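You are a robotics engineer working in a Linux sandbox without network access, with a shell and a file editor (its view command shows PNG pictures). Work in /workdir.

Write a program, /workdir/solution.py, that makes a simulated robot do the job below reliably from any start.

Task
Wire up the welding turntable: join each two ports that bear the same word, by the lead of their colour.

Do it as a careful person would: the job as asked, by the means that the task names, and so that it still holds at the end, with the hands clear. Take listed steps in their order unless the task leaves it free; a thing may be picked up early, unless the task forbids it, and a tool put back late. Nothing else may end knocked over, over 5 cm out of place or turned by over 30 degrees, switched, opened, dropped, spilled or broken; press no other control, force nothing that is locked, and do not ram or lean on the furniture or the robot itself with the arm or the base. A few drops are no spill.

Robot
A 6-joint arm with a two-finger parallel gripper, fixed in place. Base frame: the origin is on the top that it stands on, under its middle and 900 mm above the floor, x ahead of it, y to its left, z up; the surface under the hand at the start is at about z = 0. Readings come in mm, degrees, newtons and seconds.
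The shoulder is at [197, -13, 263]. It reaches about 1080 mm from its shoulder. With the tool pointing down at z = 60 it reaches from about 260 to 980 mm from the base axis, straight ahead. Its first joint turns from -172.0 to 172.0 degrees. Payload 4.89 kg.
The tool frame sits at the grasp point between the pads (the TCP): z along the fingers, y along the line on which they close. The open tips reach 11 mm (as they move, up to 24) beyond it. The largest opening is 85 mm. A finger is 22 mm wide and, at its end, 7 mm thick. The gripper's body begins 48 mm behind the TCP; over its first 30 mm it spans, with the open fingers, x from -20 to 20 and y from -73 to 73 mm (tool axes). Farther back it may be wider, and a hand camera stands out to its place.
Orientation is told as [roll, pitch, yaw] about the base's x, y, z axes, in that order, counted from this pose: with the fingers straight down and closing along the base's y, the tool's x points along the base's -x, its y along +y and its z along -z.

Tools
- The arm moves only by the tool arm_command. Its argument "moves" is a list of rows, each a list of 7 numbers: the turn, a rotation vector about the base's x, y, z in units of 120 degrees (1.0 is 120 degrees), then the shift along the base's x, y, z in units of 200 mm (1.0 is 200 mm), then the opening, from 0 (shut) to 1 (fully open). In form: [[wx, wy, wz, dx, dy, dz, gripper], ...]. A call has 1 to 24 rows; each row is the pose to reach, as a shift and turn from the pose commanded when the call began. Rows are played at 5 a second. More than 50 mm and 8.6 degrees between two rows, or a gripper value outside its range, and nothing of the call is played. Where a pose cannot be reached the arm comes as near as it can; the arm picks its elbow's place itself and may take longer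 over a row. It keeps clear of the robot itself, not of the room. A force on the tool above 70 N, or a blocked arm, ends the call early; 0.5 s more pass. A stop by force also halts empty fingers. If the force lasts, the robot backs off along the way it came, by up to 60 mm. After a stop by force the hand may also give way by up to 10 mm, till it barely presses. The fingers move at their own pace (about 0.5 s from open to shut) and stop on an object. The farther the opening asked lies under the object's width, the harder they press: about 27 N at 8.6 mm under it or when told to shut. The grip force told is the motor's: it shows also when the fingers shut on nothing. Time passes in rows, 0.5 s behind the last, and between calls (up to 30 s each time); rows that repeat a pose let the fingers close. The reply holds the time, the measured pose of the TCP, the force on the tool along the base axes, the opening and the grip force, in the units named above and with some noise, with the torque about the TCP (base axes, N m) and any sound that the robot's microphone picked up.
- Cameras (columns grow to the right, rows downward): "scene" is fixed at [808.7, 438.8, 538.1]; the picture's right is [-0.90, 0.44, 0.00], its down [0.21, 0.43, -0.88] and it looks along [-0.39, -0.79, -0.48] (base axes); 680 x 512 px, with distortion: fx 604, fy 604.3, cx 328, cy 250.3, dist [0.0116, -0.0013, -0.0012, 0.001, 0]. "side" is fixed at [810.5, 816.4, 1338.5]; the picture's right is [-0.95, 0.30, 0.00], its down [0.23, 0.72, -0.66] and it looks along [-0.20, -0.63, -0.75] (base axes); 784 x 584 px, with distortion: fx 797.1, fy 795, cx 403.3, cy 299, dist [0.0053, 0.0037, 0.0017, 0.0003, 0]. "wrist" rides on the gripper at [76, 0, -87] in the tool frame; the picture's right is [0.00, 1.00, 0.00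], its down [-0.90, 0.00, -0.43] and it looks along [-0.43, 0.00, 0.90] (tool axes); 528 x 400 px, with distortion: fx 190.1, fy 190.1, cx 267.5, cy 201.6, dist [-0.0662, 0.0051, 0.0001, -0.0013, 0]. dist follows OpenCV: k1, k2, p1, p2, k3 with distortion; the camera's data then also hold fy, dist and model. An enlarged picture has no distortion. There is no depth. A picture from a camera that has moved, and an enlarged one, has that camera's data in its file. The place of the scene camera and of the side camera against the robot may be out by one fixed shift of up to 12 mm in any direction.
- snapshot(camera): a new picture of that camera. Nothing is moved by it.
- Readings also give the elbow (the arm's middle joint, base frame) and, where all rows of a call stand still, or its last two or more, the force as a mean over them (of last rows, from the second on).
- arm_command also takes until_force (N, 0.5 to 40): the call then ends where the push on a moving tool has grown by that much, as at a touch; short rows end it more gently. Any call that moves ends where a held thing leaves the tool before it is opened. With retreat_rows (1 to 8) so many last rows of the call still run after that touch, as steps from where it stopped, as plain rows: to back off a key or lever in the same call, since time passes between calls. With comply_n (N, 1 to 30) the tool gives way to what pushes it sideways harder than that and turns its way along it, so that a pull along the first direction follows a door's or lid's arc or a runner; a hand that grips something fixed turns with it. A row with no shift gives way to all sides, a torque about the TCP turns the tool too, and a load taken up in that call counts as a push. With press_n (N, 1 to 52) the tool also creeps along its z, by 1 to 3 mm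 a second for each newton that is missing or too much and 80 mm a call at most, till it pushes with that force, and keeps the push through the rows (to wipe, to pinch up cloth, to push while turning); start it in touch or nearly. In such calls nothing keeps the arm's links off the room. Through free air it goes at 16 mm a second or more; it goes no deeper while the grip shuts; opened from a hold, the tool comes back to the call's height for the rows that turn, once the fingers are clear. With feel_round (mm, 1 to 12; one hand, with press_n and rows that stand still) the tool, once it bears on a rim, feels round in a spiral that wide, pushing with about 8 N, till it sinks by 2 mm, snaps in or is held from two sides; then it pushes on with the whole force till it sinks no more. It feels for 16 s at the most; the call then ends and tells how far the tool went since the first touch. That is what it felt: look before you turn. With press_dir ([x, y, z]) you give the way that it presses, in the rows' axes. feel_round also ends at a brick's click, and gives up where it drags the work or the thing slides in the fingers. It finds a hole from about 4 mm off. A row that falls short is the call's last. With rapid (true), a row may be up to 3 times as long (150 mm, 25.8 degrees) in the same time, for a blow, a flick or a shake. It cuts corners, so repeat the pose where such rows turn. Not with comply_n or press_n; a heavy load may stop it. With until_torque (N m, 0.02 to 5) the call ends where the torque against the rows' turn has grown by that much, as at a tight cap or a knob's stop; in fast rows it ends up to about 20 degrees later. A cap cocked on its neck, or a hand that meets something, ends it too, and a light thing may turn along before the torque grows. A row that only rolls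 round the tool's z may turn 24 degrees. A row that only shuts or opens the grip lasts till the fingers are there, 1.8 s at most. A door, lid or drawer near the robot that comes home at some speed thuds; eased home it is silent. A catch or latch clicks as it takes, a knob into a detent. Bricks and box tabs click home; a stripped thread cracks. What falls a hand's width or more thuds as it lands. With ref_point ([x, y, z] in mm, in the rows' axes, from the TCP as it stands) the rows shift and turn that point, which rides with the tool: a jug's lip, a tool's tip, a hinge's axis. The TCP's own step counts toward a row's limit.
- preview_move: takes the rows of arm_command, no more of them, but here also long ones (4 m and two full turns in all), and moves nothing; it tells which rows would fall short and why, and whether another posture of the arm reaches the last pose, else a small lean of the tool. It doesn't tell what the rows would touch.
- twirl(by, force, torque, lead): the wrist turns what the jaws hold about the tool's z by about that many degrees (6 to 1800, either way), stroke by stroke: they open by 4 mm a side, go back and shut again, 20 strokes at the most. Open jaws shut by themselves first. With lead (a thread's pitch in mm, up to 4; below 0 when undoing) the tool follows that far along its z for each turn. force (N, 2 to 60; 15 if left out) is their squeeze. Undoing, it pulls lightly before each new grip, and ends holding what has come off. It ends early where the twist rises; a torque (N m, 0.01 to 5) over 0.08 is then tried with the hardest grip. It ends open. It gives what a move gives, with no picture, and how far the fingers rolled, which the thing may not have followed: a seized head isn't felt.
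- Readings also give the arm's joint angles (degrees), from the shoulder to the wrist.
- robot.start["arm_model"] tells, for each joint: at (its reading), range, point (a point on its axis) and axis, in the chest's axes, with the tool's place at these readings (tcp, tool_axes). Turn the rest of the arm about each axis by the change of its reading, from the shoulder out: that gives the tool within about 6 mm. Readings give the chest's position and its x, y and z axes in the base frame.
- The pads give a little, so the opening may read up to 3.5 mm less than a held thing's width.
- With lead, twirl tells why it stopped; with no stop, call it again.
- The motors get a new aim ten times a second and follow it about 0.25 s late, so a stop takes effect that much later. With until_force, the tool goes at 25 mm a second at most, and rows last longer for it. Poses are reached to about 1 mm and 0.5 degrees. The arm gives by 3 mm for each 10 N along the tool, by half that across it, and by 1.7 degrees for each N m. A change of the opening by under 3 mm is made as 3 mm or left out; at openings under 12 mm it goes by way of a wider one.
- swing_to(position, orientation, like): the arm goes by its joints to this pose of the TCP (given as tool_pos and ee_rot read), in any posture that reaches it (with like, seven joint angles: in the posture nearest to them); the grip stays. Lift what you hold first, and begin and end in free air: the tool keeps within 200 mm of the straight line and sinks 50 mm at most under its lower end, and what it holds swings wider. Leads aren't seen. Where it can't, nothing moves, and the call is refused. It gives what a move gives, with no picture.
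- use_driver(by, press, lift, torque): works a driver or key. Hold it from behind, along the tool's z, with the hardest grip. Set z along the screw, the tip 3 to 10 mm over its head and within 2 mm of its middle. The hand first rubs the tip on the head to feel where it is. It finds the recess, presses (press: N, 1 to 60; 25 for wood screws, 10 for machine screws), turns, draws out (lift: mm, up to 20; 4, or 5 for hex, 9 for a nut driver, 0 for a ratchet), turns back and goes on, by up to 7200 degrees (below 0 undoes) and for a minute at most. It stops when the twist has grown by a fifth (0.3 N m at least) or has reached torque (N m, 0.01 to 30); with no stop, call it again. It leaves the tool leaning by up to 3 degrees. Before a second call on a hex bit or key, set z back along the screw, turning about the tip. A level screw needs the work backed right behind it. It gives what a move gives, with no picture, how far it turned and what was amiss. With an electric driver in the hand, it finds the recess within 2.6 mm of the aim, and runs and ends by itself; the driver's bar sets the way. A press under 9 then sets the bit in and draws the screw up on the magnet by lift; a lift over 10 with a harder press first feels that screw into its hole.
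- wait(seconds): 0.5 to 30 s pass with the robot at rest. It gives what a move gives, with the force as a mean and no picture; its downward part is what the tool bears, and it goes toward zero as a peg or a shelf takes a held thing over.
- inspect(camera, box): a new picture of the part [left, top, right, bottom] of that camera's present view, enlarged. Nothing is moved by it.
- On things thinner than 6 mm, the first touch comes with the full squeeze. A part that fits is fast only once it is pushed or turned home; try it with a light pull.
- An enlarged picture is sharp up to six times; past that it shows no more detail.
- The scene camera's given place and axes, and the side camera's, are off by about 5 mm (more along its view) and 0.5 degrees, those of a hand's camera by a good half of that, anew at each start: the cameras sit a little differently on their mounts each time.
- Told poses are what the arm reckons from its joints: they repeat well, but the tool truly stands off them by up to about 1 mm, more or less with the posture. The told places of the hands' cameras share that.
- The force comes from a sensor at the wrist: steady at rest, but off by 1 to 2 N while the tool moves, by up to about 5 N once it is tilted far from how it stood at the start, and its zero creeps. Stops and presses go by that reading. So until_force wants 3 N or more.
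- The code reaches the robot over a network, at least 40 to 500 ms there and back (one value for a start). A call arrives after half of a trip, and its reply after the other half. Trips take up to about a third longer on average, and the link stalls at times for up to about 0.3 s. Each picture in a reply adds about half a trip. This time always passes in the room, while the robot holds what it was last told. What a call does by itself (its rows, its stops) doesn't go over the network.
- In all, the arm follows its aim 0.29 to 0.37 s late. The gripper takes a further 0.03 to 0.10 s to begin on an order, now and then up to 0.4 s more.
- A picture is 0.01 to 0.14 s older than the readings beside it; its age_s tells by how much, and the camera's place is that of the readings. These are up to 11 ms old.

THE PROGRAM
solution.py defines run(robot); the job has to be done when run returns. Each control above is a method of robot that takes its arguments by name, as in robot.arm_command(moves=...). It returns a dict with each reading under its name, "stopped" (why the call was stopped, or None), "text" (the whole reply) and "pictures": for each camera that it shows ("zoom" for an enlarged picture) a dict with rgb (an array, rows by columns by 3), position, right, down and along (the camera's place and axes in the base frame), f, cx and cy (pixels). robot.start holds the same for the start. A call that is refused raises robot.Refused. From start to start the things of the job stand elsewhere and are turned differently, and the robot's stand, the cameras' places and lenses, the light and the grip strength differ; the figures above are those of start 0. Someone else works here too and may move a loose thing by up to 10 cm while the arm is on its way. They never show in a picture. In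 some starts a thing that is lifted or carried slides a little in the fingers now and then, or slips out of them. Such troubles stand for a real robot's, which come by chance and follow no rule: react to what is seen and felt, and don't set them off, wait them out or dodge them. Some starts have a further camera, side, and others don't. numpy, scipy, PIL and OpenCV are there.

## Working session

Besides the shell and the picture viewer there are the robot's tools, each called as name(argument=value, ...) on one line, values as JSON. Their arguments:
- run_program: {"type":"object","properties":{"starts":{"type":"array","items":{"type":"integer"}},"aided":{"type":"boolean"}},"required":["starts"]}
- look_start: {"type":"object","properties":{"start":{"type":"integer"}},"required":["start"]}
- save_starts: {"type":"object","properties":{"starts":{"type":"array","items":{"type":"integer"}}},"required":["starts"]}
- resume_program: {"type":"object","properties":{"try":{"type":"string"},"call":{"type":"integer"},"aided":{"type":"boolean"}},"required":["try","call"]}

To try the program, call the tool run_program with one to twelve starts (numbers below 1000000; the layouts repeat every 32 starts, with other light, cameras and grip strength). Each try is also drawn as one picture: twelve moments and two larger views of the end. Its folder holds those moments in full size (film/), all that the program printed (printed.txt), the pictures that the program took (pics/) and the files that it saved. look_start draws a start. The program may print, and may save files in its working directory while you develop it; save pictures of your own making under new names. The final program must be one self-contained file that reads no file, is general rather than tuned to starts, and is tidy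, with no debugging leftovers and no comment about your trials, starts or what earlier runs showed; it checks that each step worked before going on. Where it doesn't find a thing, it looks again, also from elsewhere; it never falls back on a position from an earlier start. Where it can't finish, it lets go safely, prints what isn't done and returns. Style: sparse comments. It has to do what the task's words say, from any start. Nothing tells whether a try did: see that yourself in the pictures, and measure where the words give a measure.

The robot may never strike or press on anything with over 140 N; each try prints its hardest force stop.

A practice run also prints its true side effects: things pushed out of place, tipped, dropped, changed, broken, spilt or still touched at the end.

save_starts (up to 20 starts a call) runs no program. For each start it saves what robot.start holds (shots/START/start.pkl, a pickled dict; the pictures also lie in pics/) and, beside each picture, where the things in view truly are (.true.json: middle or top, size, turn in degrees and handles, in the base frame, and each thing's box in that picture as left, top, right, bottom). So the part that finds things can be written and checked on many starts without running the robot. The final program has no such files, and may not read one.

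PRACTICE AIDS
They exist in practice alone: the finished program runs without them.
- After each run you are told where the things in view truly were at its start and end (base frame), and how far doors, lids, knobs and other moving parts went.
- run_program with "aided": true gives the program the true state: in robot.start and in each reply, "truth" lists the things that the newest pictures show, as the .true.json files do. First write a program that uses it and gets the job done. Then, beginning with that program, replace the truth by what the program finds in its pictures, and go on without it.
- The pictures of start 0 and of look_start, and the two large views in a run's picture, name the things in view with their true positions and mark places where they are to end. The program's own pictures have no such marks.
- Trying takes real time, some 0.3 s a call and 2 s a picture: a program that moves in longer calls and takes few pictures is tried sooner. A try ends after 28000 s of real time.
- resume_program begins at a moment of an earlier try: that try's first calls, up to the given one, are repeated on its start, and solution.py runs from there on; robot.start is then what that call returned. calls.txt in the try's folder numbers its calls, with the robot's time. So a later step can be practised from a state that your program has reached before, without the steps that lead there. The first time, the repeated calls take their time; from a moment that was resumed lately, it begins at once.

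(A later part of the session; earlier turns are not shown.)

```bash
cd /workdir && ls && ls runs | tail -15 && wc -l src/*.py solution.py && cat sb.sh
```

```text
base.py
base2.py
build.py
exp
mont.py
pics
runs
safe_v1.py
safe_v2_debug.py
sb.sh
shots
solution.py
src
src_v2
src_v3
src_v4
src_v5
start0
tr.sh
024_start112
024_start113
024_start115
024_start116
024_start117
024_start98
025_start118
025_start120
025_start121
025_start122
025_start123
025_start124
025_start125
025_start126
025_start127
   375 src/a_vision.py
   224 src/b_survey.py
   158 src/c_arm.py
   100 src/d_bench.py
   129 src/e_grasp.py
    41 src/e_order.py
   334 src/f_handling.py
   165 src/g_job.py
    17 src/z_debug.py
  1559 solution.py
  3102 total
#!/bin/bash
# sb.sh run start... : compact account of each step
python3 - "$@" <<'P'
import sys,re
for s in sys.argv[2:]:
  t=open('/workdir/runs/%s_start%s/trace.txt'%(sys.argv[1],s)).read()
  out=[]
  for k,b in enumerate(t.split('\n== ')[1:]):
    L=b.split('\n');w=L[0].split();o=[]
    num=lambda l:[float(x) for x in re.findall(r'-?\d+\.?\d*',l)]
    if w[0]=='tug': n=num(L[0]);o.append('@%.0f,%.0f c%.0f'%(n[1],n[2],n[-1]))
    for l in L[1:]:
        n=num(l)
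        if l.startswith('lying'): o.append('@%.0f,%.0f/%.0f'%(n[0],n[1],n[5])+(' poor%.2f'%n[6] if n[6]<.6 else ''))
        elif l.startswith('grasp'): o+=['c%.0f'%n[7]] if n[7]>=2.5 else []
        elif l.startswith('held'): o+=['held?%.2f'%n[6]] if n[6]<.6 else []
        elif l.startswith('back out'): o.append('back')
        elif l.startswith('hooked'): o.append('HOOKED')
        elif l.startswith('blocked'): o.append('blk')
        elif l.startswith('round'): o.append('round%.0f'%n[3])
        elif l.startswith('put down'): o.append('put%.0f,%.0f'%(n[0],n[1]))
        elif l.startswith('pushed'): o+=[] if 'True' in l else ['nosnap']
        elif l.startswith('   t'):
            if 'out of reach' in l: o.append('REACH')
            if 'thud' in l: o.append('THUD')
            if "'heard: pop" in l or ', pop' in l: o.append('POP')
            if 'passed its limit' in l: o.append('FORCE')
            elif 'held thing l' in l: o.append('LOST')
            elif 'stopped in row' in l: o.append('stop(%.0f,%.0f,%.0f)'%tuple(n[1:4]))
    out.append('%d:%s %s'%(k,' '.join([w[0],w[1][0]+w[2]] if w[0]!='roll' else w[:1]).replace('take ',''),' '.join(o)))
  seats=[(l.split()[1][0]+l.split()[2],[float(x) for x in re.findall(r'-?\d+\.?\d*',l)]) for l in t.split('\n') if l.startswith('seat')]
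  print('#',s,' | '.join(x.strip() for x in out));print('   seats',' '.join('%s:%.1f/%.0f/%.2f'%(k,-n[1],n[6],n[7]) for k,n in seats))
P
```

```bash
cd /workdir && ./sb.sh 025 118 120 121 122 123 124 125 126 127 2>&1 | cut -c1-200 | head -150
```

```text
# 118 0:y0 @84,-90/-89 | 1:y1 @122,152/106 | 2:g0 @48,-191/-87 c5 put90,-236 | 3:tug g1 @54,73 c4 put90,106 | 4:g1 @86,106/80 | 5:tug g0 @154,88 c8 stop(154,88,37) put120,42 | 6:r0 @166,-185/-93 | 7:r
   seats r0:-0.1/-0/0.84 y0:0.0/-0/0.79 r1:-0.4/0/0.74 y1:-0.1/0/0.83 g0:-0.2/0/0.84 b0:-0.5/-0/0.79 b1:-0.3/0/0.83 g1:-0.4/-0/0.83
# 120 0:y0 @67,-187/-87 | 1:y1 @76,139/120 | 2:g1 @45,106/87 c5 put105,105 stop(101,91,29) | 3:g1 @108,105/75 | 4:tug g0 @136,-2 c0 put105,28 | 5:g0 @100,28/-121 | 6:r0 @172,-158/-90 | 7:r1 @199,50/81
   seats r0:-0.0/-0/0.78 y0:-0.0/-0/0.66 r1:-0.2/-0/0.82 y1:-0.1/0/0.83 g0:-0.2/0/0.70 b0:-0.0/-0/0.83 b1:-0.1/0/0.84 g1:-0.3/-0/0.84
# 121 0:y0 @50,-289/-95 | 1:y1 @32,105/132 | 2:g1 @60,247/100 | 3:tug g0 @144,-0 c0 stop(144,-0,25) put120,29 stop(120,75,25) | 4:g0 @106,29/-115 | 5:r0 @176,-218/-89 | 6:r1 @181,50/86 | 7:b1 @172,283
   seats r0:0.1/0/0.84 y0:-0.0/-0/0.79 r1:-0.1/0/0.80 y1:-0.0/0/0.84 g0:-0.3/0/0.83 b0:-0.2/-0/0.84 b1:-0.1/0/0.84 g1:-0.3/-0/0.84
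# 122 0:y0 @48,-190/-87 c5 put90,-264 | 1:y0 @92,-264/-76 | 2:y1 @29,120/133 | 3:g1 @127,174/90 | 4:tug g0 @169,-13 c0 | 5:tug g0 @169,-9 c0 put150,20 | 6:g0 @141,14/-121 | 7:r0 @202,-105/-91 | 8:r1 @
   seats r0:0.0/-0/0.84 y0:-0.0/-0/0.82 r1:-0.0/-0/0.84 y1:-0.1/0/0.84 g0:-0.2/0/0.84 b0:-0.4/-0/0.84 b1:-0.1/0/0.84 g1:-0.4/-0/0.84
# 123 0:roll stop(23,-190,32) | 1:y0 @41,-206/-92 c6 put150,-265 | 2:r0 @96,-297/-88 | 3:r1 @45,58/119 | 4:y1 @70,103/105 | 5:tug y0 @155,-276 c0 put180,-277 | 6:y0 @177,-313/-86 round193 | 7:g1 @138,
   seats r0:0.4/0/0.84 y0:0.3/-0/0.84 r1:0.0/0/0.84 y1:-0.3/0/0.85 g0:-0.2/0/0.84 b0:-0.4/-0/0.84 b1:-0.5/0/0.84 g1:-0.6/-0/0.84
# 124 0:g1 @65,225/86 c3 put105,255 | 1:g1 @106,255/86 | 2:g0 @52,-54/-121 c3 stop(54,-26,27) blk stop(43,-19,33) stop(43,-19,27) blk put135,-42 | 3:g0 @133,-42/-93 | 4:y0 @43,-223/-111 | 5:tug y1 @12
   seats r0:0.3/0/0.84 y0:0.1/-0/0.77 r1:0.0/0/0.83 y1:0.0/-0/0.84 g0:0.1/0/0.84 b0:0.1/-0/0.84 b1:0.1/0/0.84 g1:-0.0/-0/0.84
# 125 0:y0 @40,-72/-91 c6 put90,-102 | 1:y0 @94,-102/-88 | 2:y1 @106,145/116 stop(116,126,26) | 3:g1 @122,258/94 | 4:tug g0 @153,-2 c0 put120,21 | 5:g0 @99,24/-119 | 6:r0 @178,-227/-90 | 7:r1 @194,51/
   seats r0:-0.1/0/0.78 y0:-0.4/-0/0.81 r1:-0.4/0/0.81 y1:-0.3/0/0.79 g0:-0.2/0/0.68 b0:-0.3/-0/0.84 b1:-0.3/0/0.84 g1:-0.4/-0/0.84
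# 126 0:y0 @47,-92/-88 c5 put90,-137 | 1:y0 @92,-138/-88 | 2:y1 @91,139/117 | 3:r0 @193,-74/-76 c4 stop(191,-53,28) blk back | 4:r1 @146,65/94 round205 | 5:g1 @168,213/92 | 6:g0 @184,-48/-86 | 7:b1 @2
   seats r0:-0.5/0/0.72 y0:-0.5/-0/0.84 r1:-0.5/0/0.84 y1:-0.4/0/0.84 g0:0.1/0/0.83 b0:-0.2/-0/0.84 b1:-0.1/0/0.84 g1:0.2/-0/0.84
# 127 0:y0 @54,-229/-92 | 1:y1 @65,138/122 | 2:g1 @146,294/83 | 3:tug g0 @131,-7 c0 put120,25 | 4:g0 @118,26/-118 | 5:r0 @189,-171/-89 | 6:r1 @204,44/79 | 7:b1 @247,210/89 | 8:b0 @242,-103/-70 round22
   seats r0:-0.1/-0/0.84 y0:-0.2/-0/0.79 r1:-0.2/-0/0.83 y1:-0.4/0/0.84 g0:-0.2/0/0.80 b0:-0.2/-0/0.84 b1:-0.3/0/0.84 g1:-0.2/-0/0.84
```

```bash
cd /workdir && cat build.py && cat src/a_vision.py
```

```text
import sys,glob,re
final='final' in sys.argv
extra=[a for a in sys.argv[1:] if a.endswith('.py')]
parts=[f for f in sorted(glob.glob('src/*.py')) if not (final and 'debug' in f)]+extra
text='\n\n\n'.join(open(f).read().strip('\n') for f in parts)+'\n'
if final: text=''.join(l for l in text.splitlines(True) if not l.rstrip().endswith('# DEBUG'))
open('solution.py','w').write(text)
compile(text,'solution.py','exec');print(len(text.splitlines()),'lines')
"""Wires up the welding turntable: each lead joins the two ports of its colour.

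Work is done in the bench frame (mm): x out of the port panel, y along it, z up.
A plug's frame sits on the front face of its body, with x along the pin.
"""
from dataclasses import dataclass, replace
from functools import cache
from itertools import product

import cv2
import numpy as np
from numpy.linalg import inv, norm
from scipy.optimize import least_squares
from scipy.spatial.transform import Rotation
from scipy.stats import siegelslopes

COLOURS = ("red", "yellow", "green", "blue")
WOOD = np.array([203.0, 182.0, 148.0])
PIN = {"red": 9.5, "yellow": 29.5, "green": 29.5, "blue": 29.5}
FLAT = 7.4
BODY = 30.1
NECK = 33.15
TAIL = 42.5
CORD = 310.0
PORT_HEIGHT = 40.0
RING = 15.25
X, Y, Z = np.eye(3)


# Geometry

def turn(axis, degrees):
    return Rotation.from_euler(axis, degrees, degrees=True).as_matrix()


def pose(position=(0, 0, 0), axes=np.eye(3)):
    matrix = np.eye(4)
    matrix[:3, :3], matrix[:3, 3] = axes, position
    return matrix


def nudge(six):
    return pose(six[:3], Rotation.from_rotvec(six[3:], degrees=True).as_matrix())


def shifted(matrix, offset):
    return pose(offset) @ matrix


def apply(matrix, points):
    return np.asarray(points, float) @ matrix[:3, :3].T + matrix[:3, 3]


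def mean_pose(poses):
    mean = np.mean(poses, 0)
    return pose(mean[:3, 3], Rotation.from_matrix(mean[:3, :3]).as_matrix())


def heading(matrix):
    return np.degrees(np.arctan2(matrix[1, 0], matrix[0, 0]))


def wrap(degrees):
    return (degrees + 180) % 360 - 180


def unit(vectors):
    return vectors / (norm(vectors, axis=-1, keepdims=True) + 1e-9)


def lattice(*axes):
    return np.array(list(product(*axes)), float)


def disc(radius):
    size = 2 * int(round(radius)) + 1
    return cv2.getStructuringElement(cv2.MORPH_ELLIPSE, (size, size))


# Pictures

class View:
    """A picture with its camera's place and lens."""

    def __init__(self, picture, frame=np.eye(4), mount=np.eye(4), wood=None):
        self.rgb = np.asarray(picture["rgb"], np.float32)[..., :3]
        axes = np.array([picture["right"], picture["down"], picture["along"]], float).T
        self.told = pose(picture["position"], Rotation.from_matrix(axes).as_matrix())
        self.focal = np.array([picture["f"], picture.get("fy", picture["f"])], float)
        self.centre = np.array([picture["cx"], picture["cy"]], float) - 0.5
        self.dist = np.array(picture.get("dist", np.zeros(5)), float)
        self.place(frame, mount)
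        self.wood = self.bench_colour() if wood is None else wood

    def bench_colour(self):
        """The colour of the bright, warm part of what lies level with the robot's foot."""
        ground = lattice(range(-750, 751, 12), range(-750, 751, 12), [0])
        local = apply(inv(self.pose), ground)
        pixels = self.project(ground)
        keep = self.inside(pixels) & (local[:, 2] > 0.6 * norm(local, axis=1))
        rgb = self.sample(np.r_[pixels[keep], [self.centre]])
        red, blue = chroma(rgb, WOOD)
        keep = (np.abs(red) < 0.25) & (np.abs(blue) < 0.4) & (rgb[:, 1] > 110) & (rgb[:, 0] < 252)
        if keep.sum() < 20:
            return WOOD
        low, high = np.percentile(blue[keep], (10, 40))
        return np.median(rgb[keep & (blue >= low) & (blue <= high)], 0)

    def place(self, frame, mount):
        self.pose = inv(frame) @ self.told @ mount
        self.eye = self.pose[:3, 3]

    def project(self, points):
        local = (np.asarray(points, float) - self.eye) @ self.pose[:3, :3]
        depth = np.maximum(local[..., 2], 1.0)
        x, y = local[..., 0] / depth, local[..., 1] / depth
        k1, k2, p1, p2, k3 = self.dist
        r2 = np.minimum(x * x + y * y, 9.0)
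        gain = 1 + r2 * (k1 + r2 * (k2 + r2 * k3))
        return self.centre + self.focal * np.stack([
            x * gain + 2 * p1 * x * y + p2 * (r2 + 2 * x * x),
            y * gain + p1 * (r2 + 2 * y * y) + 2 * p2 * x * y], -1)

    def on_plane(self, pixels, axis, level):
        seen = (np.asarray(pixels, float).reshape(-1, 1, 2) - self.centre) / self.focal
        flat = cv2.undistortPointsIter(seen, np.eye(3), self.dist, None, None, (3, 40, 1e-9))
        rays = np.c_[flat[:, 0], np.ones(len(flat))] @ self.pose[:3, :3].T
        return self.eye + rays * ((level - self.eye[axis]) / rays[:, axis])[:, None]

    def inside(self, pixels):
        return ((pixels >= 1) & (pixels <= np.array(self.rgb.shape[1::-1]) - 2)).all(-1)

    def sample(self, pixels):
        rows = pixels.reshape(-1, pixels.shape[-2], 2).astype(np.float32)
        rgb = cv2.remap(self.rgb, rows, None, cv2.INTER_LINEAR, borderMode=cv2.BORDER_REPLICATE)
        return rgb.reshape(*pixels.shape[:-1], 3)


def chroma(rgb, wood):
    """Red and blue against green, both zero on the bench top."""
    level = np.log(rgb * (WOOD / wood) * (wood[1] / WOOD[1]) + 8) - np.log(WOOD + 8)
    return level[..., 0] - level[..., 1], level[..., 2] - level[..., 1]


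def tint(rgb, wood, colour):
    """About 1 on the colour, about 0 or less on anything else."""
    red, blue = chroma(rgb, wood)
    if colour == "red":
        return red / 0.75
    if colour == "yellow":
        return (-blue - np.abs(red - 0.07)) / 0.82
    if colour == "green":
        return np.minimum(-red / 0.62, (-red - blue) / 0.82)
    return np.minimum((blue - red - 0.4) / 0.7, blue / 0.4)


def find_rings(view):
    """Coloured rings with a hole in the middle: colour, inner and outer outline."""
    found = []
    smooth = cv2.GaussianBlur(view.rgb, (0, 0), 0.6)
    for colour, level in product(COLOURS, (0.5, 0.4, 0.62, 0.3, 0.75)):
        mask = (tint(smooth, view.wood, colour) > level).astype(np.uint8)
        outlines, tree = cv2.findContours(mask, cv2.RETR_CCOMP, cv2.CHAIN_APPROX_NONE)
        for index, inner in enumerate(outlines):
            parent = tree[0, index, 3]
            if parent < 0 or len(inner) < 12:
                continue
            outer = outlines[parent]
            hole, ring = cv2.fitEllipse(inner), cv2.fitEllipse(outer)
            area = cv2.contourArea(outer)
            if (norm(np.subtract(hole[0], ring[0])) < 1 + 0.05 * max(ring[1])
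                    and 0.2 < cv2.contourArea(inner) / area < 0.75
                    and abs(np.pi / 4 * np.prod(ring[1]) / area - 1) < 0.08
                    and all(norm(f[2].mean(0) - ring[0]) > 5 for f in found)):
                found.append((colour, inner[:, 0].astype(float), outer[:, 0].astype(float)))
    return found


def circle_centre(points):
    fit = np.linalg.lstsq(np.c_[2 * points, np.ones(len(points))], (points ** 2).sum(1), rcond=None)
    return fit[0][:2]


def panel_frame(view):
    """A first bench frame, in the middle of the row of rings, or None."""
    spots = []
    for _, _, outer in find_rings(view):
        spot = view.on_plane(outer.mean(0), 2, PORT_HEIGHT)[0]
        radius = np.ptp(outer, axis=0).max() / 2 * ((spot - view.eye) @ view.pose[:3, 2])
        if 0.5 < radius / view.focal[0] / RING < 1.6:
            spots.append(spot)
    spots, row = np.array(spots), []
    for a, b in product(spots, spots):
        if 100 < norm(a - b) < 600:
            near = norm(np.cross(spots - a, unit(b - a)), axis=1) < 12
            near &= norm(spots - (a + b) / 2, axis=1) < 450
            if near.sum() > len(row):
                row = spots[near]
    if len(row) < 5:
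        return None
    along = np.linalg.svd(row - row.mean(0))[2][0]
    out = np.cross(along, Z)
    out *= np.sign(out @ (view.eye - row[0]))
    middle = (row[(row @ along).argmin()] + row[(row @ along).argmax()]) / 2
    return pose(middle * (1, 1, 0), np.array([out, np.cross(Z, out), Z]).T)


def fit_ports(views, frame):
    """Fits the ports and the hand camera's mounting to the rings in several views.

    Returns the bench frame, the mounting and, per colour, its ports from left to right.
    """
    rings = [(view, ring) for view in views for ring in find_rings(view)]
    mount, groups = np.eye(4), []
    for _ in range(2):
        for view in views:
            view.place(frame, mount)
        groups = []
        for view, (colour, *outlines) in rings:
            centre = np.mean([circle_centre(view.on_plane(o, 0, 0)[:, 1:]) for o in outlines], 0)
            pixel = view.project([0, *centre])
            spot = view.on_plane(pixel, 2, PORT_HEIGHT)[0]
            if abs(spot[0]) > 60 or abs(spot[1]) > 450:
                continue
            group = next((g for g in groups if g[0] == colour and abs(g[1] - spot[1]) < 35), None)
            if group is None:
                group = (colour, spot[1], [])
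                groups.append(group)
            group[2].append((view, pixel))
        groups = sorted((g for g in groups if len(g[2]) >= 2), key=lambda g: g[1])
        if any(sum(g[0] == colour for g in groups) != 2 for colour in COLOURS):
            return None

        def unpack(x):
            ports = np.c_[np.zeros(len(groups)), x[9:].reshape(-1, 2)]
            return frame @ nudge([x[6], 0, 0, 0, 0, x[7]]), nudge(x[:6]), ports

        def misses(x):
            new_frame, new_mount, ports = unpack(x)
            for view in views:
                view.place(new_frame, new_mount)
            pixels = [view.project(port) - pixel
                      for port, group in zip(ports, groups) for view, pixel in group[2]]
            return np.concatenate([*pixels, x[:3] / 12, x[3:6], 2 * (ports[:, 2] - x[8])])

        guess = np.r_[np.zeros(8), PORT_HEIGHT, np.ravel([(g[1], PORT_HEIGHT) for g in groups])]
        fit = least_squares(misses, guess, loss="soft_l1", f_scale=0.4)
        frame, mount, ports = unpack(fit.x)
    if np.median(np.abs(fit.fun)) > 0.6:
        return None
    return frame, mount, {c: [p for p, g in zip(ports, groups) if g[0] == c] for c in COLOURS}


# The plug's pose from its edges

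def plug_edges():
    """Points on the body's edges: place, direction, the two faces' normals, collar flag."""
    def spoke(degrees):
        return np.array([0, np.cos(np.radians(degrees)), np.sin(np.radians(degrees))])

    rows = []

    def edge(a, b, one, other):
        count = max(2, int(norm(b - a) / 1.3))
        for share in (np.arange(count) + 1) / (count + 1):
            rows.append((a + share * (b - a), unit(b - a), one, other, 0 * X))

    for angle in range(0, 360, 45):
        side, beside = spoke(angle), spoke(angle + 45)
        cone, next_cone = (unit((NECK - BODY) * s - 2.8 * X) for s in (side, beside))
        front, rim, neck = ([r * spoke(angle + k) - back * X for k in (-22.5, 22.5)]
                            for back, r in ((0, 8.04), (BODY, 8.04), (NECK, 5.02)))
        edge(*front, side, X)
        edge(*rim, side, cone)
        edge(*neck, cone, -X)
        edge(front[1], rim[1], side, beside)
        edge(rim[1], neck[1], cone, next_cone)
    for angle in range(0, 360, 15):
        rows.append((4.25 * spoke(angle) - NECK * X, spoke(angle + 90), spoke(angle), -X, X))
    points, along, one, other, collar = np.array(rows).transpose(1, 0, 2)
    return points, along, one, other, collar[:, 0] > 0


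PLUG_EDGES = plug_edges()


def visible_edges(view, colour, plug, with_creases, tool):
    """The edge points in sight: place, direction, and flags for outline, collar and front."""
    points, along, one, other, collar = PLUG_EDGES
    sight = unit(apply(inv(plug), view.eye) - points)
    facing = np.stack([(sight * one).sum(1), (sight * other).sum(1)])
    outline = (facing.max(0) > 0.1) & (facing.min(0) <= 0) & ~collar
    outline |= collar & (facing[0] > 0.3) & (facing[1] > 0.2)
    crease = (facing.min(0) > 0.03) & ~collar & with_creases
    front = (other[:, 0] > 0.99) & (facing[1] > 0.03)
    path = points[:, None] + np.arange(2, 30)[:, None] * sight[:, None]
    ahead, aside = path[..., 0], norm(path[..., 1:], axis=-1)
    hidden = ((ahead < -NECK) & (aside < 4.6) & ~collar[:, None]).any(1)
    hidden |= ((ahead > 0) & (ahead < PIN[colour]) & (aside < 3.8)).any(1)
    if tool is not None:
        local = apply(inv(tool) @ plug, points)
        hidden |= (np.abs(local[:, 1]) > 6.6) & (np.abs(local[:, 0]) < 12.5) & (local[:, 2] < 27)
    keep = (outline | crease) & ~hidden
    return [part[keep] for part in (points, along, outline, collar, front)]


def edge_matches(view, colour, plug, edges, reach):
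    """Looks across the model's edges for those of the picture."""
    points, along, outline, collar, front = edges
    pixels = view.project(apply(plug, points))
    normals = unit(view.project(apply(plug, points + along)) - pixels)[:, ::-1] * (1, -1)
    outward = np.where(collar[:, None], view.project(apply(plug, -NECK * X)) - pixels,
                       pixels - view.project(apply(plug, -BODY / 2 * X)))
    normals *= np.where((normals * outward).sum(1) < 0, -1, 1)[:, None]
    scale = view.focal[0] / (apply(plug, -BODY / 2 * X) - view.eye).dot(view.pose[:3, 2])
    span, band = max(3, int(reach * scale)), max(3, int(0.6 * scale))
    steps = np.arange(-span - band - 1, span + band + 2)
    smooth = sum(view.sample(pixels[:, None] + steps[:, None] * normals[:, None]
                             + k * (normals[:, None, ::-1] * (1, -1))) for k in (-2, -1, 0, 1, 2)) / 5
    own = np.clip(tint(smooth, view.wood, colour), 0, 0.8) / 0.8
    middle = np.arange(band + 1, len(steps) - band - 1)
    before = np.mean([own[:, middle - k] for k in range(2, band + 2)], 0)
    after = np.mean([own[:, middle + k] for k in range(2, band + 2)], 0)
    slope = norm(smooth[:, middle + 1] - smooth[:, middle - 1], axis=-1)
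    gate = np.where(outline[:, None], np.clip(before - after, 0, 1) ** 2, np.minimum(before, after))
    # The front face mirrors the bench and may show little colour.
    gate[front] = np.maximum(gate, np.where(outline[:, None], 0.4 * (reach < 2), before))[front]
    strength = np.sqrt(slope) * gate * (1 - 0.3 * (steps[middle] / span) ** 2)
    best = np.clip(strength.argmax(1), 1, len(middle) - 2)
    rows = np.arange(len(best))
    low, peak, high = (slope[rows, best + k] for k in (-1, 0, 1))
    fine = np.clip((high - low) / (2 * np.maximum(2 * peak - low - high, 1e-3)), -1, 1)
    weights = np.clip(strength[rows, best] / 2.5 - np.where(outline, 0.15, 0.8), 0, 1)
    targets = pixels + (steps[middle][best] + fine)[:, None] * normals
    return normals / scale, targets, weights * view.inside(pixels)


def fit_plug(view, colour, guess, slack, reach, tool=None):
    """Returns the plug's pose and the share of its outline that the view bears out.

    slack holds the expected errors of the guess along and about its own axes.
    """
    change, prior = np.zeros(6), 1 / np.square(slack)

    def gaps(x):
        return ((view.project(apply(guess @ nudge(x), points)) - targets) * normals).sum(1)

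    for reach in (r for r in (4, 2.5, 1.5, 1.0, 0.6, 0.4) if r <= reach):
        plug = guess @ nudge(change)
        edges = visible_edges(view, colour, plug, reach < 2, tool)
        points, _, outline, _, _ = edges
        if len(points) < 12:
            return guess, 0.0
        normals, targets, weights = edge_matches(view, colour, plug, edges, reach)
        for _ in range(4):
            now = gaps(change)
            slopes = np.array([(gaps(change + step) - now) / 0.01 for step in 0.01 * np.eye(6)]).T
            trust = weights / (1 + (now / (0.25 * reach)) ** 2) / (0.1 + 0.3 * reach) ** 2
            change -= np.linalg.solve(slopes.T @ (trust[:, None] * slopes) + np.diag(prior),
                                      slopes.T @ (trust * now) + prior * change)
        if (np.abs(change) > 6 * np.array(slack)).any():
            return guess, 0.0
    support = np.exp(-(gaps(change) / 0.2) ** 2) * (weights > 0.15)
    return guess @ nudge(change), np.average(support, weights=np.where(outline, 1, 0.3))


def best_fit(view, colour, guesses, slack, enough, tool=None):
    """Tries guesses, each with its reach, till one is borne out well enough."""
    fits = []
    for (guess, reach), roll in product(guesses, (0, 15, -15)):
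        fits.append(fit_plug(view, colour, guess @ nudge([0, 0, 0, roll, 0, 0]), slack, reach, tool))
        if fits[-1][1] > enough:
            break
    trace("   fits", np.round([f[1] for f in fits], 2))  # DEBUG
    return max(fits, key=lambda fit: fit[1])
```

```bash
cd /workdir && cat src/b_survey.py src/c_arm.py
```

```text
# What lies on the bench

MAP_CORNER = np.array([-120, -520])
MAP_SIZE = (520, 1000)
GRID = np.dstack([*(np.indices(MAP_SIZE) + MAP_CORNER[:, None, None]), np.full(MAP_SIZE, FLAT)])
BOX_HEIGHT = 114.0
CLUTTER_HEIGHT = 120.0


def plug_pattern():
    """Points of a plug seen from above, with the weights of its colour and of black there."""
    body = range(-2, -31, -4)
    parts = ((body, (-5.5, 0, 5.5), 1.0, 0), (body, (-11, 11), -0.7, 0),
             ((3, 6), (-5.5, 5.5), -0.3, 0), ((-36, -39), (-7, 7), -0.2, 0),
             ((-37, -39.5), (0,), -0.1, 0.25), ((-46, -49, -52), (0,), 0.25, 0),
             ((15, 20, 25), (0,), -0.15, 0))
    rows = [(x, y, 0, own / len(xs) / len(ys), black / len(xs) / len(ys))
            for xs, ys, own, black in parts for x in xs for y in ys]
    return np.array(rows)[:, :3], np.array(rows)[:, 3:]


PLUG_PATTERN = plug_pattern()


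def shades(rgb, wood, colour):
    """How much of the colour, and how much black, there is."""
    own = np.clip(tint(rgb, wood, colour) / 0.7, 0, 1)
    black = np.clip(1.6 - 4 * rgb.max(-1) / wood.max(), 0, 1)
    return np.stack([own, black], -1).astype(np.float32)


def cells(points):
    index = np.clip(np.round(points[..., :2] - MAP_CORNER), 0, np.subtract(MAP_SIZE, 1))
    return index[..., 0].astype(int), index[..., 1].astype(int)


def spot_plugs(chart, allowed):
    """Scores and poses of what looks like a plug in a map of shades."""
    core = cv2.GaussianBlur(chart[..., 0], (0, 0), 4.5) * allowed
    points, weights = PLUG_PATTERN
    angles = np.arange(-180, 180, 4)
    spun = np.array([(points + BODY / 2 * X) @ turn("z", angle).T for angle in angles])
    found = []
    while core.max() > 0.55 and len(found) < 6:
        peak = np.unravel_index(core.argmax(), MAP_SIZE)
        middles = GRID[peak] + lattice(range(-8, 9), range(-8, 9), [0])
        scores = (chart[cells(middles[:, None, None] + spun)] * weights).sum((2, 3))
        place, angle = np.unravel_index(scores.argmax(), scores.shape)
        axes = turn("z", angles[angle])
        found.append((scores.max(), pose(middles[place] + axes @ X * BODY / 2, axes)))
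        cv2.circle(core, (int(peak[1]), int(peak[0])), 22, 0, -1)
    return found


def middle_of(plug):
    return apply(plug, -BODY / 2 * X)


def at_port(port, gap=0.0, droop=0.0):
    return pose(port, turn("z", 180) @ turn("y", -droop)) @ pose(-gap * X)


def drooping(colour, port, gap):
    """A plug that is left less than half way in sags."""
    return at_port(port, gap, np.interp(gap / PIN[colour], (0.45, 0.65, 1), (0, 10, 20)))


class Survey:
    """The plugs in and out of their ports, and the heights of what the hand must not meet."""

    def __init__(self, views, ports):
        self.views, self.ports, self.wood = views, ports, views[0].wood
        pixels = [view.project(GRID) for view in views]
        self.charts = [(view, view.sample(p), view.inside(p)) for view, p in zip(views, pixels)]
        self.gaps = {(colour, end): self.gap(colour, port)
                     for colour in COLOURS for end, port in enumerate(ports[colour])}
        self.edge, self.fixed = self.fixed_things()
        self.loose = {colour: self.loose_plugs(colour) for colour in COLOURS}
        self.leads = {colour: self.lead(colour) for colour in COLOURS}
        self.loops = self.loop_map()

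    def nearest_view(self, point):
        return min(self.views, key=lambda view: abs(view.eye[1] - point[1]))

    def free_ends(self, colour):
        return [end for end in (0, 1) if self.gaps[colour, end] is None]

    def gap(self, colour, port):
        """How far a plug in this port stands off the panel, or None where there is none."""
        points, weights = (part[PLUG_PATTERN[0][:, 0] < -8] for part in PLUG_PATTERN)
        line = np.arange(-TAIL - 4.2, -NECK + 4.6, 0.5)
        collar = np.where((line > -TAIL) & (line < -NECK), 1, -1) / len(line)
        points = np.r_[points, np.outer(line, X)] + Z
        weights = np.r_[weights, np.outer(collar, (0, 1))]
        gaps = np.arange(-2, PIN[colour], 0.25)
        places = np.array([apply(drooping(colour, port, gap), points) for gap in gaps])
        views = [view for view in self.views if view.inside(view.project(places)).all()]
        seen = [shades(view.sample(view.project(places)), self.wood, colour)
                for view in views or [self.nearest_view(port)]]
        scores = (np.mean(seen, 0) * weights).sum((1, 2))
        trace("   gap", colour, port[1].round(), scores.max().round(2), gaps[scores.argmax()], 0) if scores.max() > 0.4 else None  # DEBUG
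        return gaps[scores.argmax()] if scores.max() > 0.8 else None

    def fixed_things(self):
        x, y = GRID[..., 0], GRID[..., 1]
        strange = np.ones(MAP_SIZE, bool)
        for view, rgb, inside in self.charts:
            rgb = cv2.blur(rgb, (3, 3))
            odd = (np.hypot(*chroma(rgb, self.wood)) > 0.27) | (rgb[..., 1] < 0.3 * self.wood[1])
            strange &= odd | ~inside
            if view is self.nearest_view(Z):
                light = np.median(rgb[:, np.abs(y[0]) < 200, 0], 1)
                edge = x[np.argmax((light - np.roll(light, -5)) * (np.abs(x[:, 0] - 250) < 90)), 0] + 5
        clutter = strange & (x > 0) & (x < edge - 3)
        clutter = cv2.morphologyEx(clutter.astype(np.uint8), cv2.MORPH_OPEN, disc(15))
        heights = CLUTTER_HEIGHT * cv2.dilate(clutter, disc(5))
        heights[x[:, 0] > edge - 20] = heights[x[:, 0] == edge - 20]
        row = [port[1] for pair in self.ports.values() for port in pair]
        along = (y > min(row) - 44) & (y < max(row) + 44)
        heights[along & (x < 19)] = 6
        heights[(along | (y > 0)) & (x < 2.5)] = BOX_HEIGHT
        for (colour, end), gap in self.gaps.items():
            if gap is not None:
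                aside = np.abs(y - self.ports[colour][end][1])
                heights[(aside < 10) & (x >= 2.5) & (x < gap + TAIL + 10)] = PORT_HEIGHT + 10
        return edge, heights

    def loose_plugs(self, colour):
        """From left to right."""
        plugged = [at_port(self.ports[colour][end], self.gaps[colour, end])
                   for end in (0, 1) if self.gaps[colour, end] is not None]
        found = []
        allowed = (GRID[..., 0] > 4) & (self.fixed < CLUTTER_HEIGHT)
        for view, rgb, inside in self.charts:
            taken = [view.on_plane(view.project(middle_of(p)), 2, FLAT)[0] for p in plugged]
            for score, plug in spot_plugs(shades(rgb, self.wood, colour), allowed & inside):
                middle = middle_of(plug)
                aside = abs(view.eye[1] - middle[1]) - abs(self.nearest_view(middle).eye[1] - middle[1])
                if score > 0.8 and aside < 50 and all(norm(middle - t) > 18 for t in taken):
                    found.append((score - aside / 300, plug))
        plugs = []
        for score, plug in sorted(found, key=lambda f: -f[0]):
            if all(norm(middle_of(plug) - middle_of(other)) > 25 for other in plugs):
                plugs.append(plug)
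                trace("   loose", colour, round(score, 2), middle_of(plug)[:2].round(), round(heading(plug)))  # DEBUG
        return sorted(plugs[:2 - len(plugged)], key=lambda plug: plug[1, 3])

    def heights(self, but=None):
        """With the loose plugs, other than the given one."""
        heights = self.fixed.copy()
        for colour, plugs in self.loose.items():
            shape = np.r_[lattice(np.arange(-NECK, 0, 0.7), np.arange(-8, 8, 0.7), [0]),
                          lattice(np.arange(0, PIN[colour], 0.7), np.arange(-4, 4, 0.7), [0])]
            for plug in plugs:
                if plug is not but:
                    index = cells(apply(plug, shape))
                    heights[index] = np.maximum(heights[index], 2 * FLAT)
        return heights

    def crowding(self, points, own):
        """For each point, whether the views agree that another lead runs there."""
        shown = np.zeros((len(self.views), len(COLOURS), *points.shape[:-1]), bool)
        unseen = []
        for view, colours in zip(self.views, shown):
            pixels = view.project(points)
            rgb, inside = view.sample(pixels), view.inside(pixels)
            colours[:] = [(tint(rgb, view.wood, colour) > 0.35) & inside for colour in COLOURS]
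            unseen.append(~inside | colours[COLOURS.index(own)])
        others = np.delete(shown, COLOURS.index(own), 1)
        return ((others | np.array(unseen)[:, None]).all(0) & others.any(0)).any(0)

    def known_ends(self, colour):
        plugged = [port for end, port in enumerate(self.ports[colour])
                   if self.gaps[colour, end] is not None]
        return [port + TAIL * X for port in plugged] + [apply(p, -TAIL * X) for p in self.loose[colour]]

    def lead(self, colour):
        """The points of the map that show this colour and hang together with one of its plugs."""
        nearest = np.argmin([np.abs(view.eye[1] - GRID[..., 1]) for view in self.views], 0)
        own = np.choose(nearest, [(tint(rgb, self.wood, colour) > 0.5) & inside
                                  for _, rgb, inside in self.charts])
        own &= self.fixed < BOX_HEIGHT
        labels = cv2.connectedComponents(cv2.dilate(own.astype(np.uint8), disc(12)))[1]
        return GRID[own & np.isin(labels, [labels[cells(end)] for end in self.known_ends(colour)])]

    def loop_map(self):
        """For each cell, how far it lies from what the loops of finished leads enclose."""
        clear = np.ones(MAP_SIZE, np.uint8)
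        for colour in COLOURS:
            if not self.free_ends(colour):
                rows, columns = cells(np.r_[self.leads[colour], self.ports[colour]])
                cv2.fillConvexPoly(clear, cv2.convexHull(np.c_[columns, rows].astype(np.int32)), 0)
        return cv2.distanceTransform(clear, cv2.DIST_L2, 5)

    def in_loop(self, points, margin=0):
        return self.loops[cells(points)] <= margin

    def pin_covered(self, colour, plug):
        pin = apply(plug, lattice(np.arange(2, PIN[colour] + 4, 3), (-3, 0, 3), [3]))
        return self.in_loop(pin, 4).any() or self.crowding(pin, colour).sum() > 1

    def cord_poses(self, colour):
        """Places and directions along a lead, where it runs straight and uncovered."""
        points = self.leads[colour]
        points = points[(self.fixed[cells(points)] < PORT_HEIGHT) & (points[:, 0] < self.edge - 10)]
        poses = []
        for point in points[::5]:
            near = points[norm(points - point, axis=1) < 14]
            middle = near.mean(0)
            if 90 < len(near) < 240 and all(norm(middle - p[:3, 3]) > 12 for p in poses):
                _, spread, (along, *_) = np.linalg.svd(near - middle, full_matrices=False)
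                if spread[0] > 3 * spread[1]:
                    poses.append(pose(middle, np.array([along, np.cross(Z, along), Z]).T))
        return poses

    def cord_end(self, colour):
        """Where a plug that is not seen would be if its cord ran straight on, or None."""
        known, poses = self.known_ends(colour), self.cord_poses(colour)
        if not poses:
            return None
        last = max(poses, key=lambda p: norm(p[:3, 3] - known[0]))
        way = last[:3, 3] - known[0]
        axes = last[:3, :3] @ turn("z", 180 * (way @ last[:3, 0] < 0))
        return pose(last[:3, 3], axes) @ pose((np.clip(CORD - norm(way), 0, 110) + TAIL) * X)
# The arm

DOWN = np.diag([1.0, -1.0, -1.0])
TIP = 24.0
TRAVEL_HEIGHT = 175.0
CLEAR_HEIGHT = 220.0


class Unfinished(Exception):
    """The job cannot go on."""


def hand(azimuth, lean=0.0, roll=0.0):
    """Tool axes with the camera on the side of azimuth and the top leaning that way."""
    return turn("z", azimuth) @ turn("y", lean) @ turn("x", roll) @ DOWN


def azimuth_and_tilt(tool):
    quaternion = Rotation.from_matrix(tool[:3, :3] @ DOWN).as_quat()
    azimuth = 2 * np.degrees(np.arctan2(quaternion[2], quaternion[3]))
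    tilt = Rotation.from_matrix(turn("z", -azimuth) @ tool[:3, :3] @ DOWN)
    return azimuth, tilt.as_rotvec(degrees=True)


def raised(tool, height):
    return shifted(tool, Z * max(0.0, height - tool[2, 3]))


class Arm:
    """Moves the tool through poses of the bench frame."""

    def __init__(self, robot):
        self.robot, self.reply, self.frame = robot, robot.start, np.eye(4)
        self.aim = self.tool
        self.opening = min(85.0, self.width)
        self.barred = []
        model = robot.start["arm_model"]
        points = np.array(model["point"], float) + robot.start["chest position"]
        axes = np.array(model["axis"], float)
        wrist = points[6] + axes[6] * (axes[6] @ (points[5] - points[6]))
        self.shoulder = points[0]
        self.hand_length = norm(np.add(model["tcp"], robot.start["chest position"]) - wrist)
        self.side_step = (wrist - points[0]) @ axes[1]
        self.wrist_link = norm(wrist - points[5])

    @property
    def tool(self):
        axes = turn("xyz", self.reply["ee_rot"]) @ np.diag([-1.0, 1.0, -1.0])
        return inv(self.frame) @ pose(self.reply["tool_pos"], axes)

    @property
    def force(self):
        return self.frame[:3, :3].T @ np.array(self.reply["ft_force"], float)

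    @property
    def torque(self):
        return self.frame[:3, :3].T @ np.array(self.reply["torque"], float)

    @property
    def width(self):
        return self.reply["gripper_width"]

    def set_frame(self, frame):
        self.aim = inv(frame) @ self.frame @ self.aim
        self.frame = frame

    def posture(self, tool):
        """The first and the last joint's angle, and how far the elbow has to span."""
        tool = self.frame @ tool
        wrist = tool[:3, 3] - self.hand_length * tool[:3, 2] - self.shoulder
        slew = np.arctan2(wrist[1], wrist[0]) - np.arcsin(min(1, self.side_step / norm(wrist[:2])))
        across = np.array([-np.sin(slew), np.cos(slew), 0])
        link = unit(np.cross(tool[:3, 2], across))
        roll = np.arctan2(link @ tool[:3, 1], -link @ tool[:3, 0])
        span = norm(wrist - self.side_step * across - self.wrist_link * link)
        return np.degrees(slew), np.degrees(roll), span

    def reaches(self, tool):
        _, roll, span = self.posture(tool)
        return abs(roll) < 168 and 150 < span < 800

    def may_reach(self, tool):
        """Also rules out poses like those that the arm has fallen short of."""
        return self.reaches(tool) and not any(
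            norm((tool - other)[:2, 3]) < 30 and norm((tool - other)[:3, 2]) < 0.2
            for other in self.barred)

    def swing(self, start, end):
        """The turn about the vertical that keeps the last joint within its range."""
        short = wrap(azimuth_and_tilt(end)[0] - azimuth_and_tilt(start)[0])
        slew, roll, _ = np.subtract(self.posture(end), self.posture(start))
        return short + 360 * round((slew - roll - short) / 360)

    def route(self, start, end, pace):
        (azimuth, tilt), (_, last_tilt) = azimuth_and_tilt(start), azimuth_and_tilt(end)
        swing, shift = self.swing(start, end), end[:3, 3] - start[:3, 3]
        angle = abs(swing) + 1.6 * norm(last_tilt - tilt)
        count = int(np.ceil(max(1, norm(shift) / pace, angle / min(8, pace / 3 + 1))))
        return [pose(start[:3, 3] + share * shift, turn("z", azimuth + share * swing)
                     @ nudge([0, 0, 0, *(tilt + share * (last_tilt - tilt))])[:3, :3] @ DOWN)
                for share in np.arange(1, count + 1) / count]

    def row(self, target):
        axes = self.frame[:3, :3]
        spin = Rotation.from_matrix(target[:3, :3] @ self.aim[:3, :3].T).as_rotvec(degrees=True)
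        return [*(axes @ spin / 120).tolist(),
                *(axes @ (target[:3, 3] - self.aim[:3, 3]) / 200).tolist(), self.opening / 85]

    def move(self, *targets, pace=45, rest=0, **options):
        """Returns whether the tool got through without a stop."""
        path = [self.aim]
        for target in targets:
            path += self.route(path[-1], target, pace)
        path = path[1:] + [path[-1]] * rest
        for first in range(0, len(path), 20):
            batch = path[first:first + 20]
            self.reply = self.robot.arm_command(moves=[self.row(p) for p in batch], **options)
            self.aim = batch[-1]
            trace_move(self, options)  # DEBUG
            strayed = norm(self.tool[:3, 3] - self.aim[:3, 3]) > 5 + 0.4 * norm(self.force)
            if self.reply["stopped"] or "out of reach" in self.reply["text"] or strayed:
                self.aim = self.tool
                return False
        if rest and norm(self.force) < 2.5:
            self.aim = shifted(self.aim, 0.25 * (self.tool - self.aim)[:3, 3])
        return True

    def grip(self, opening):
        self.opening = float(opening)
        self.move(rest=3)

    def withdraw(self):
        """Goes up gently. A hand that has hooked a lead gives way, opens and tries again."""
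        low, zero = raised(self.aim, 55), self.force
        for spin in (0, 0, 35, -70, 70, -35, None):
            self.move(raised(self.aim, CLEAR_HEIGHT), until_force=6)
            if "force" not in str(self.reply["stopped"]):
                return
            if spin is None:
                raise Unfinished("the hand is caught in a lead")
            trace("hooked", (self.force - zero).round(1))  # DEBUG
            low = shifted(low, 15 * unit((self.force - zero) * (1, 1, 0)))
            low = pose(low[:3, 3], turn("z", spin) @ low[:3, :3])
            self.opening = 50.0
            self.move(low, rest=3, until_force=12)

    def travel(self, target):
        """Goes up, across (if need be by the middle of the bench) and gently down."""
        over = raised(target, TRAVEL_HEIGHT)
        if self.aim[2, 3] < TRAVEL_HEIGHT - 1:
            self.withdraw()
        if not self.move(over, rest=1):
            hub = (200, 0, TRAVEL_HEIGHT)
            self.move(pose(hub, self.aim[:3, :3]), pose(hub, over[:3, :3]))
            if not self.move(over, rest=1):
                self.barred.append(target)
                return False
        return target[2, 3] >= TRAVEL_HEIGHT or self.move(target, rest=1, until_force=10)
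```

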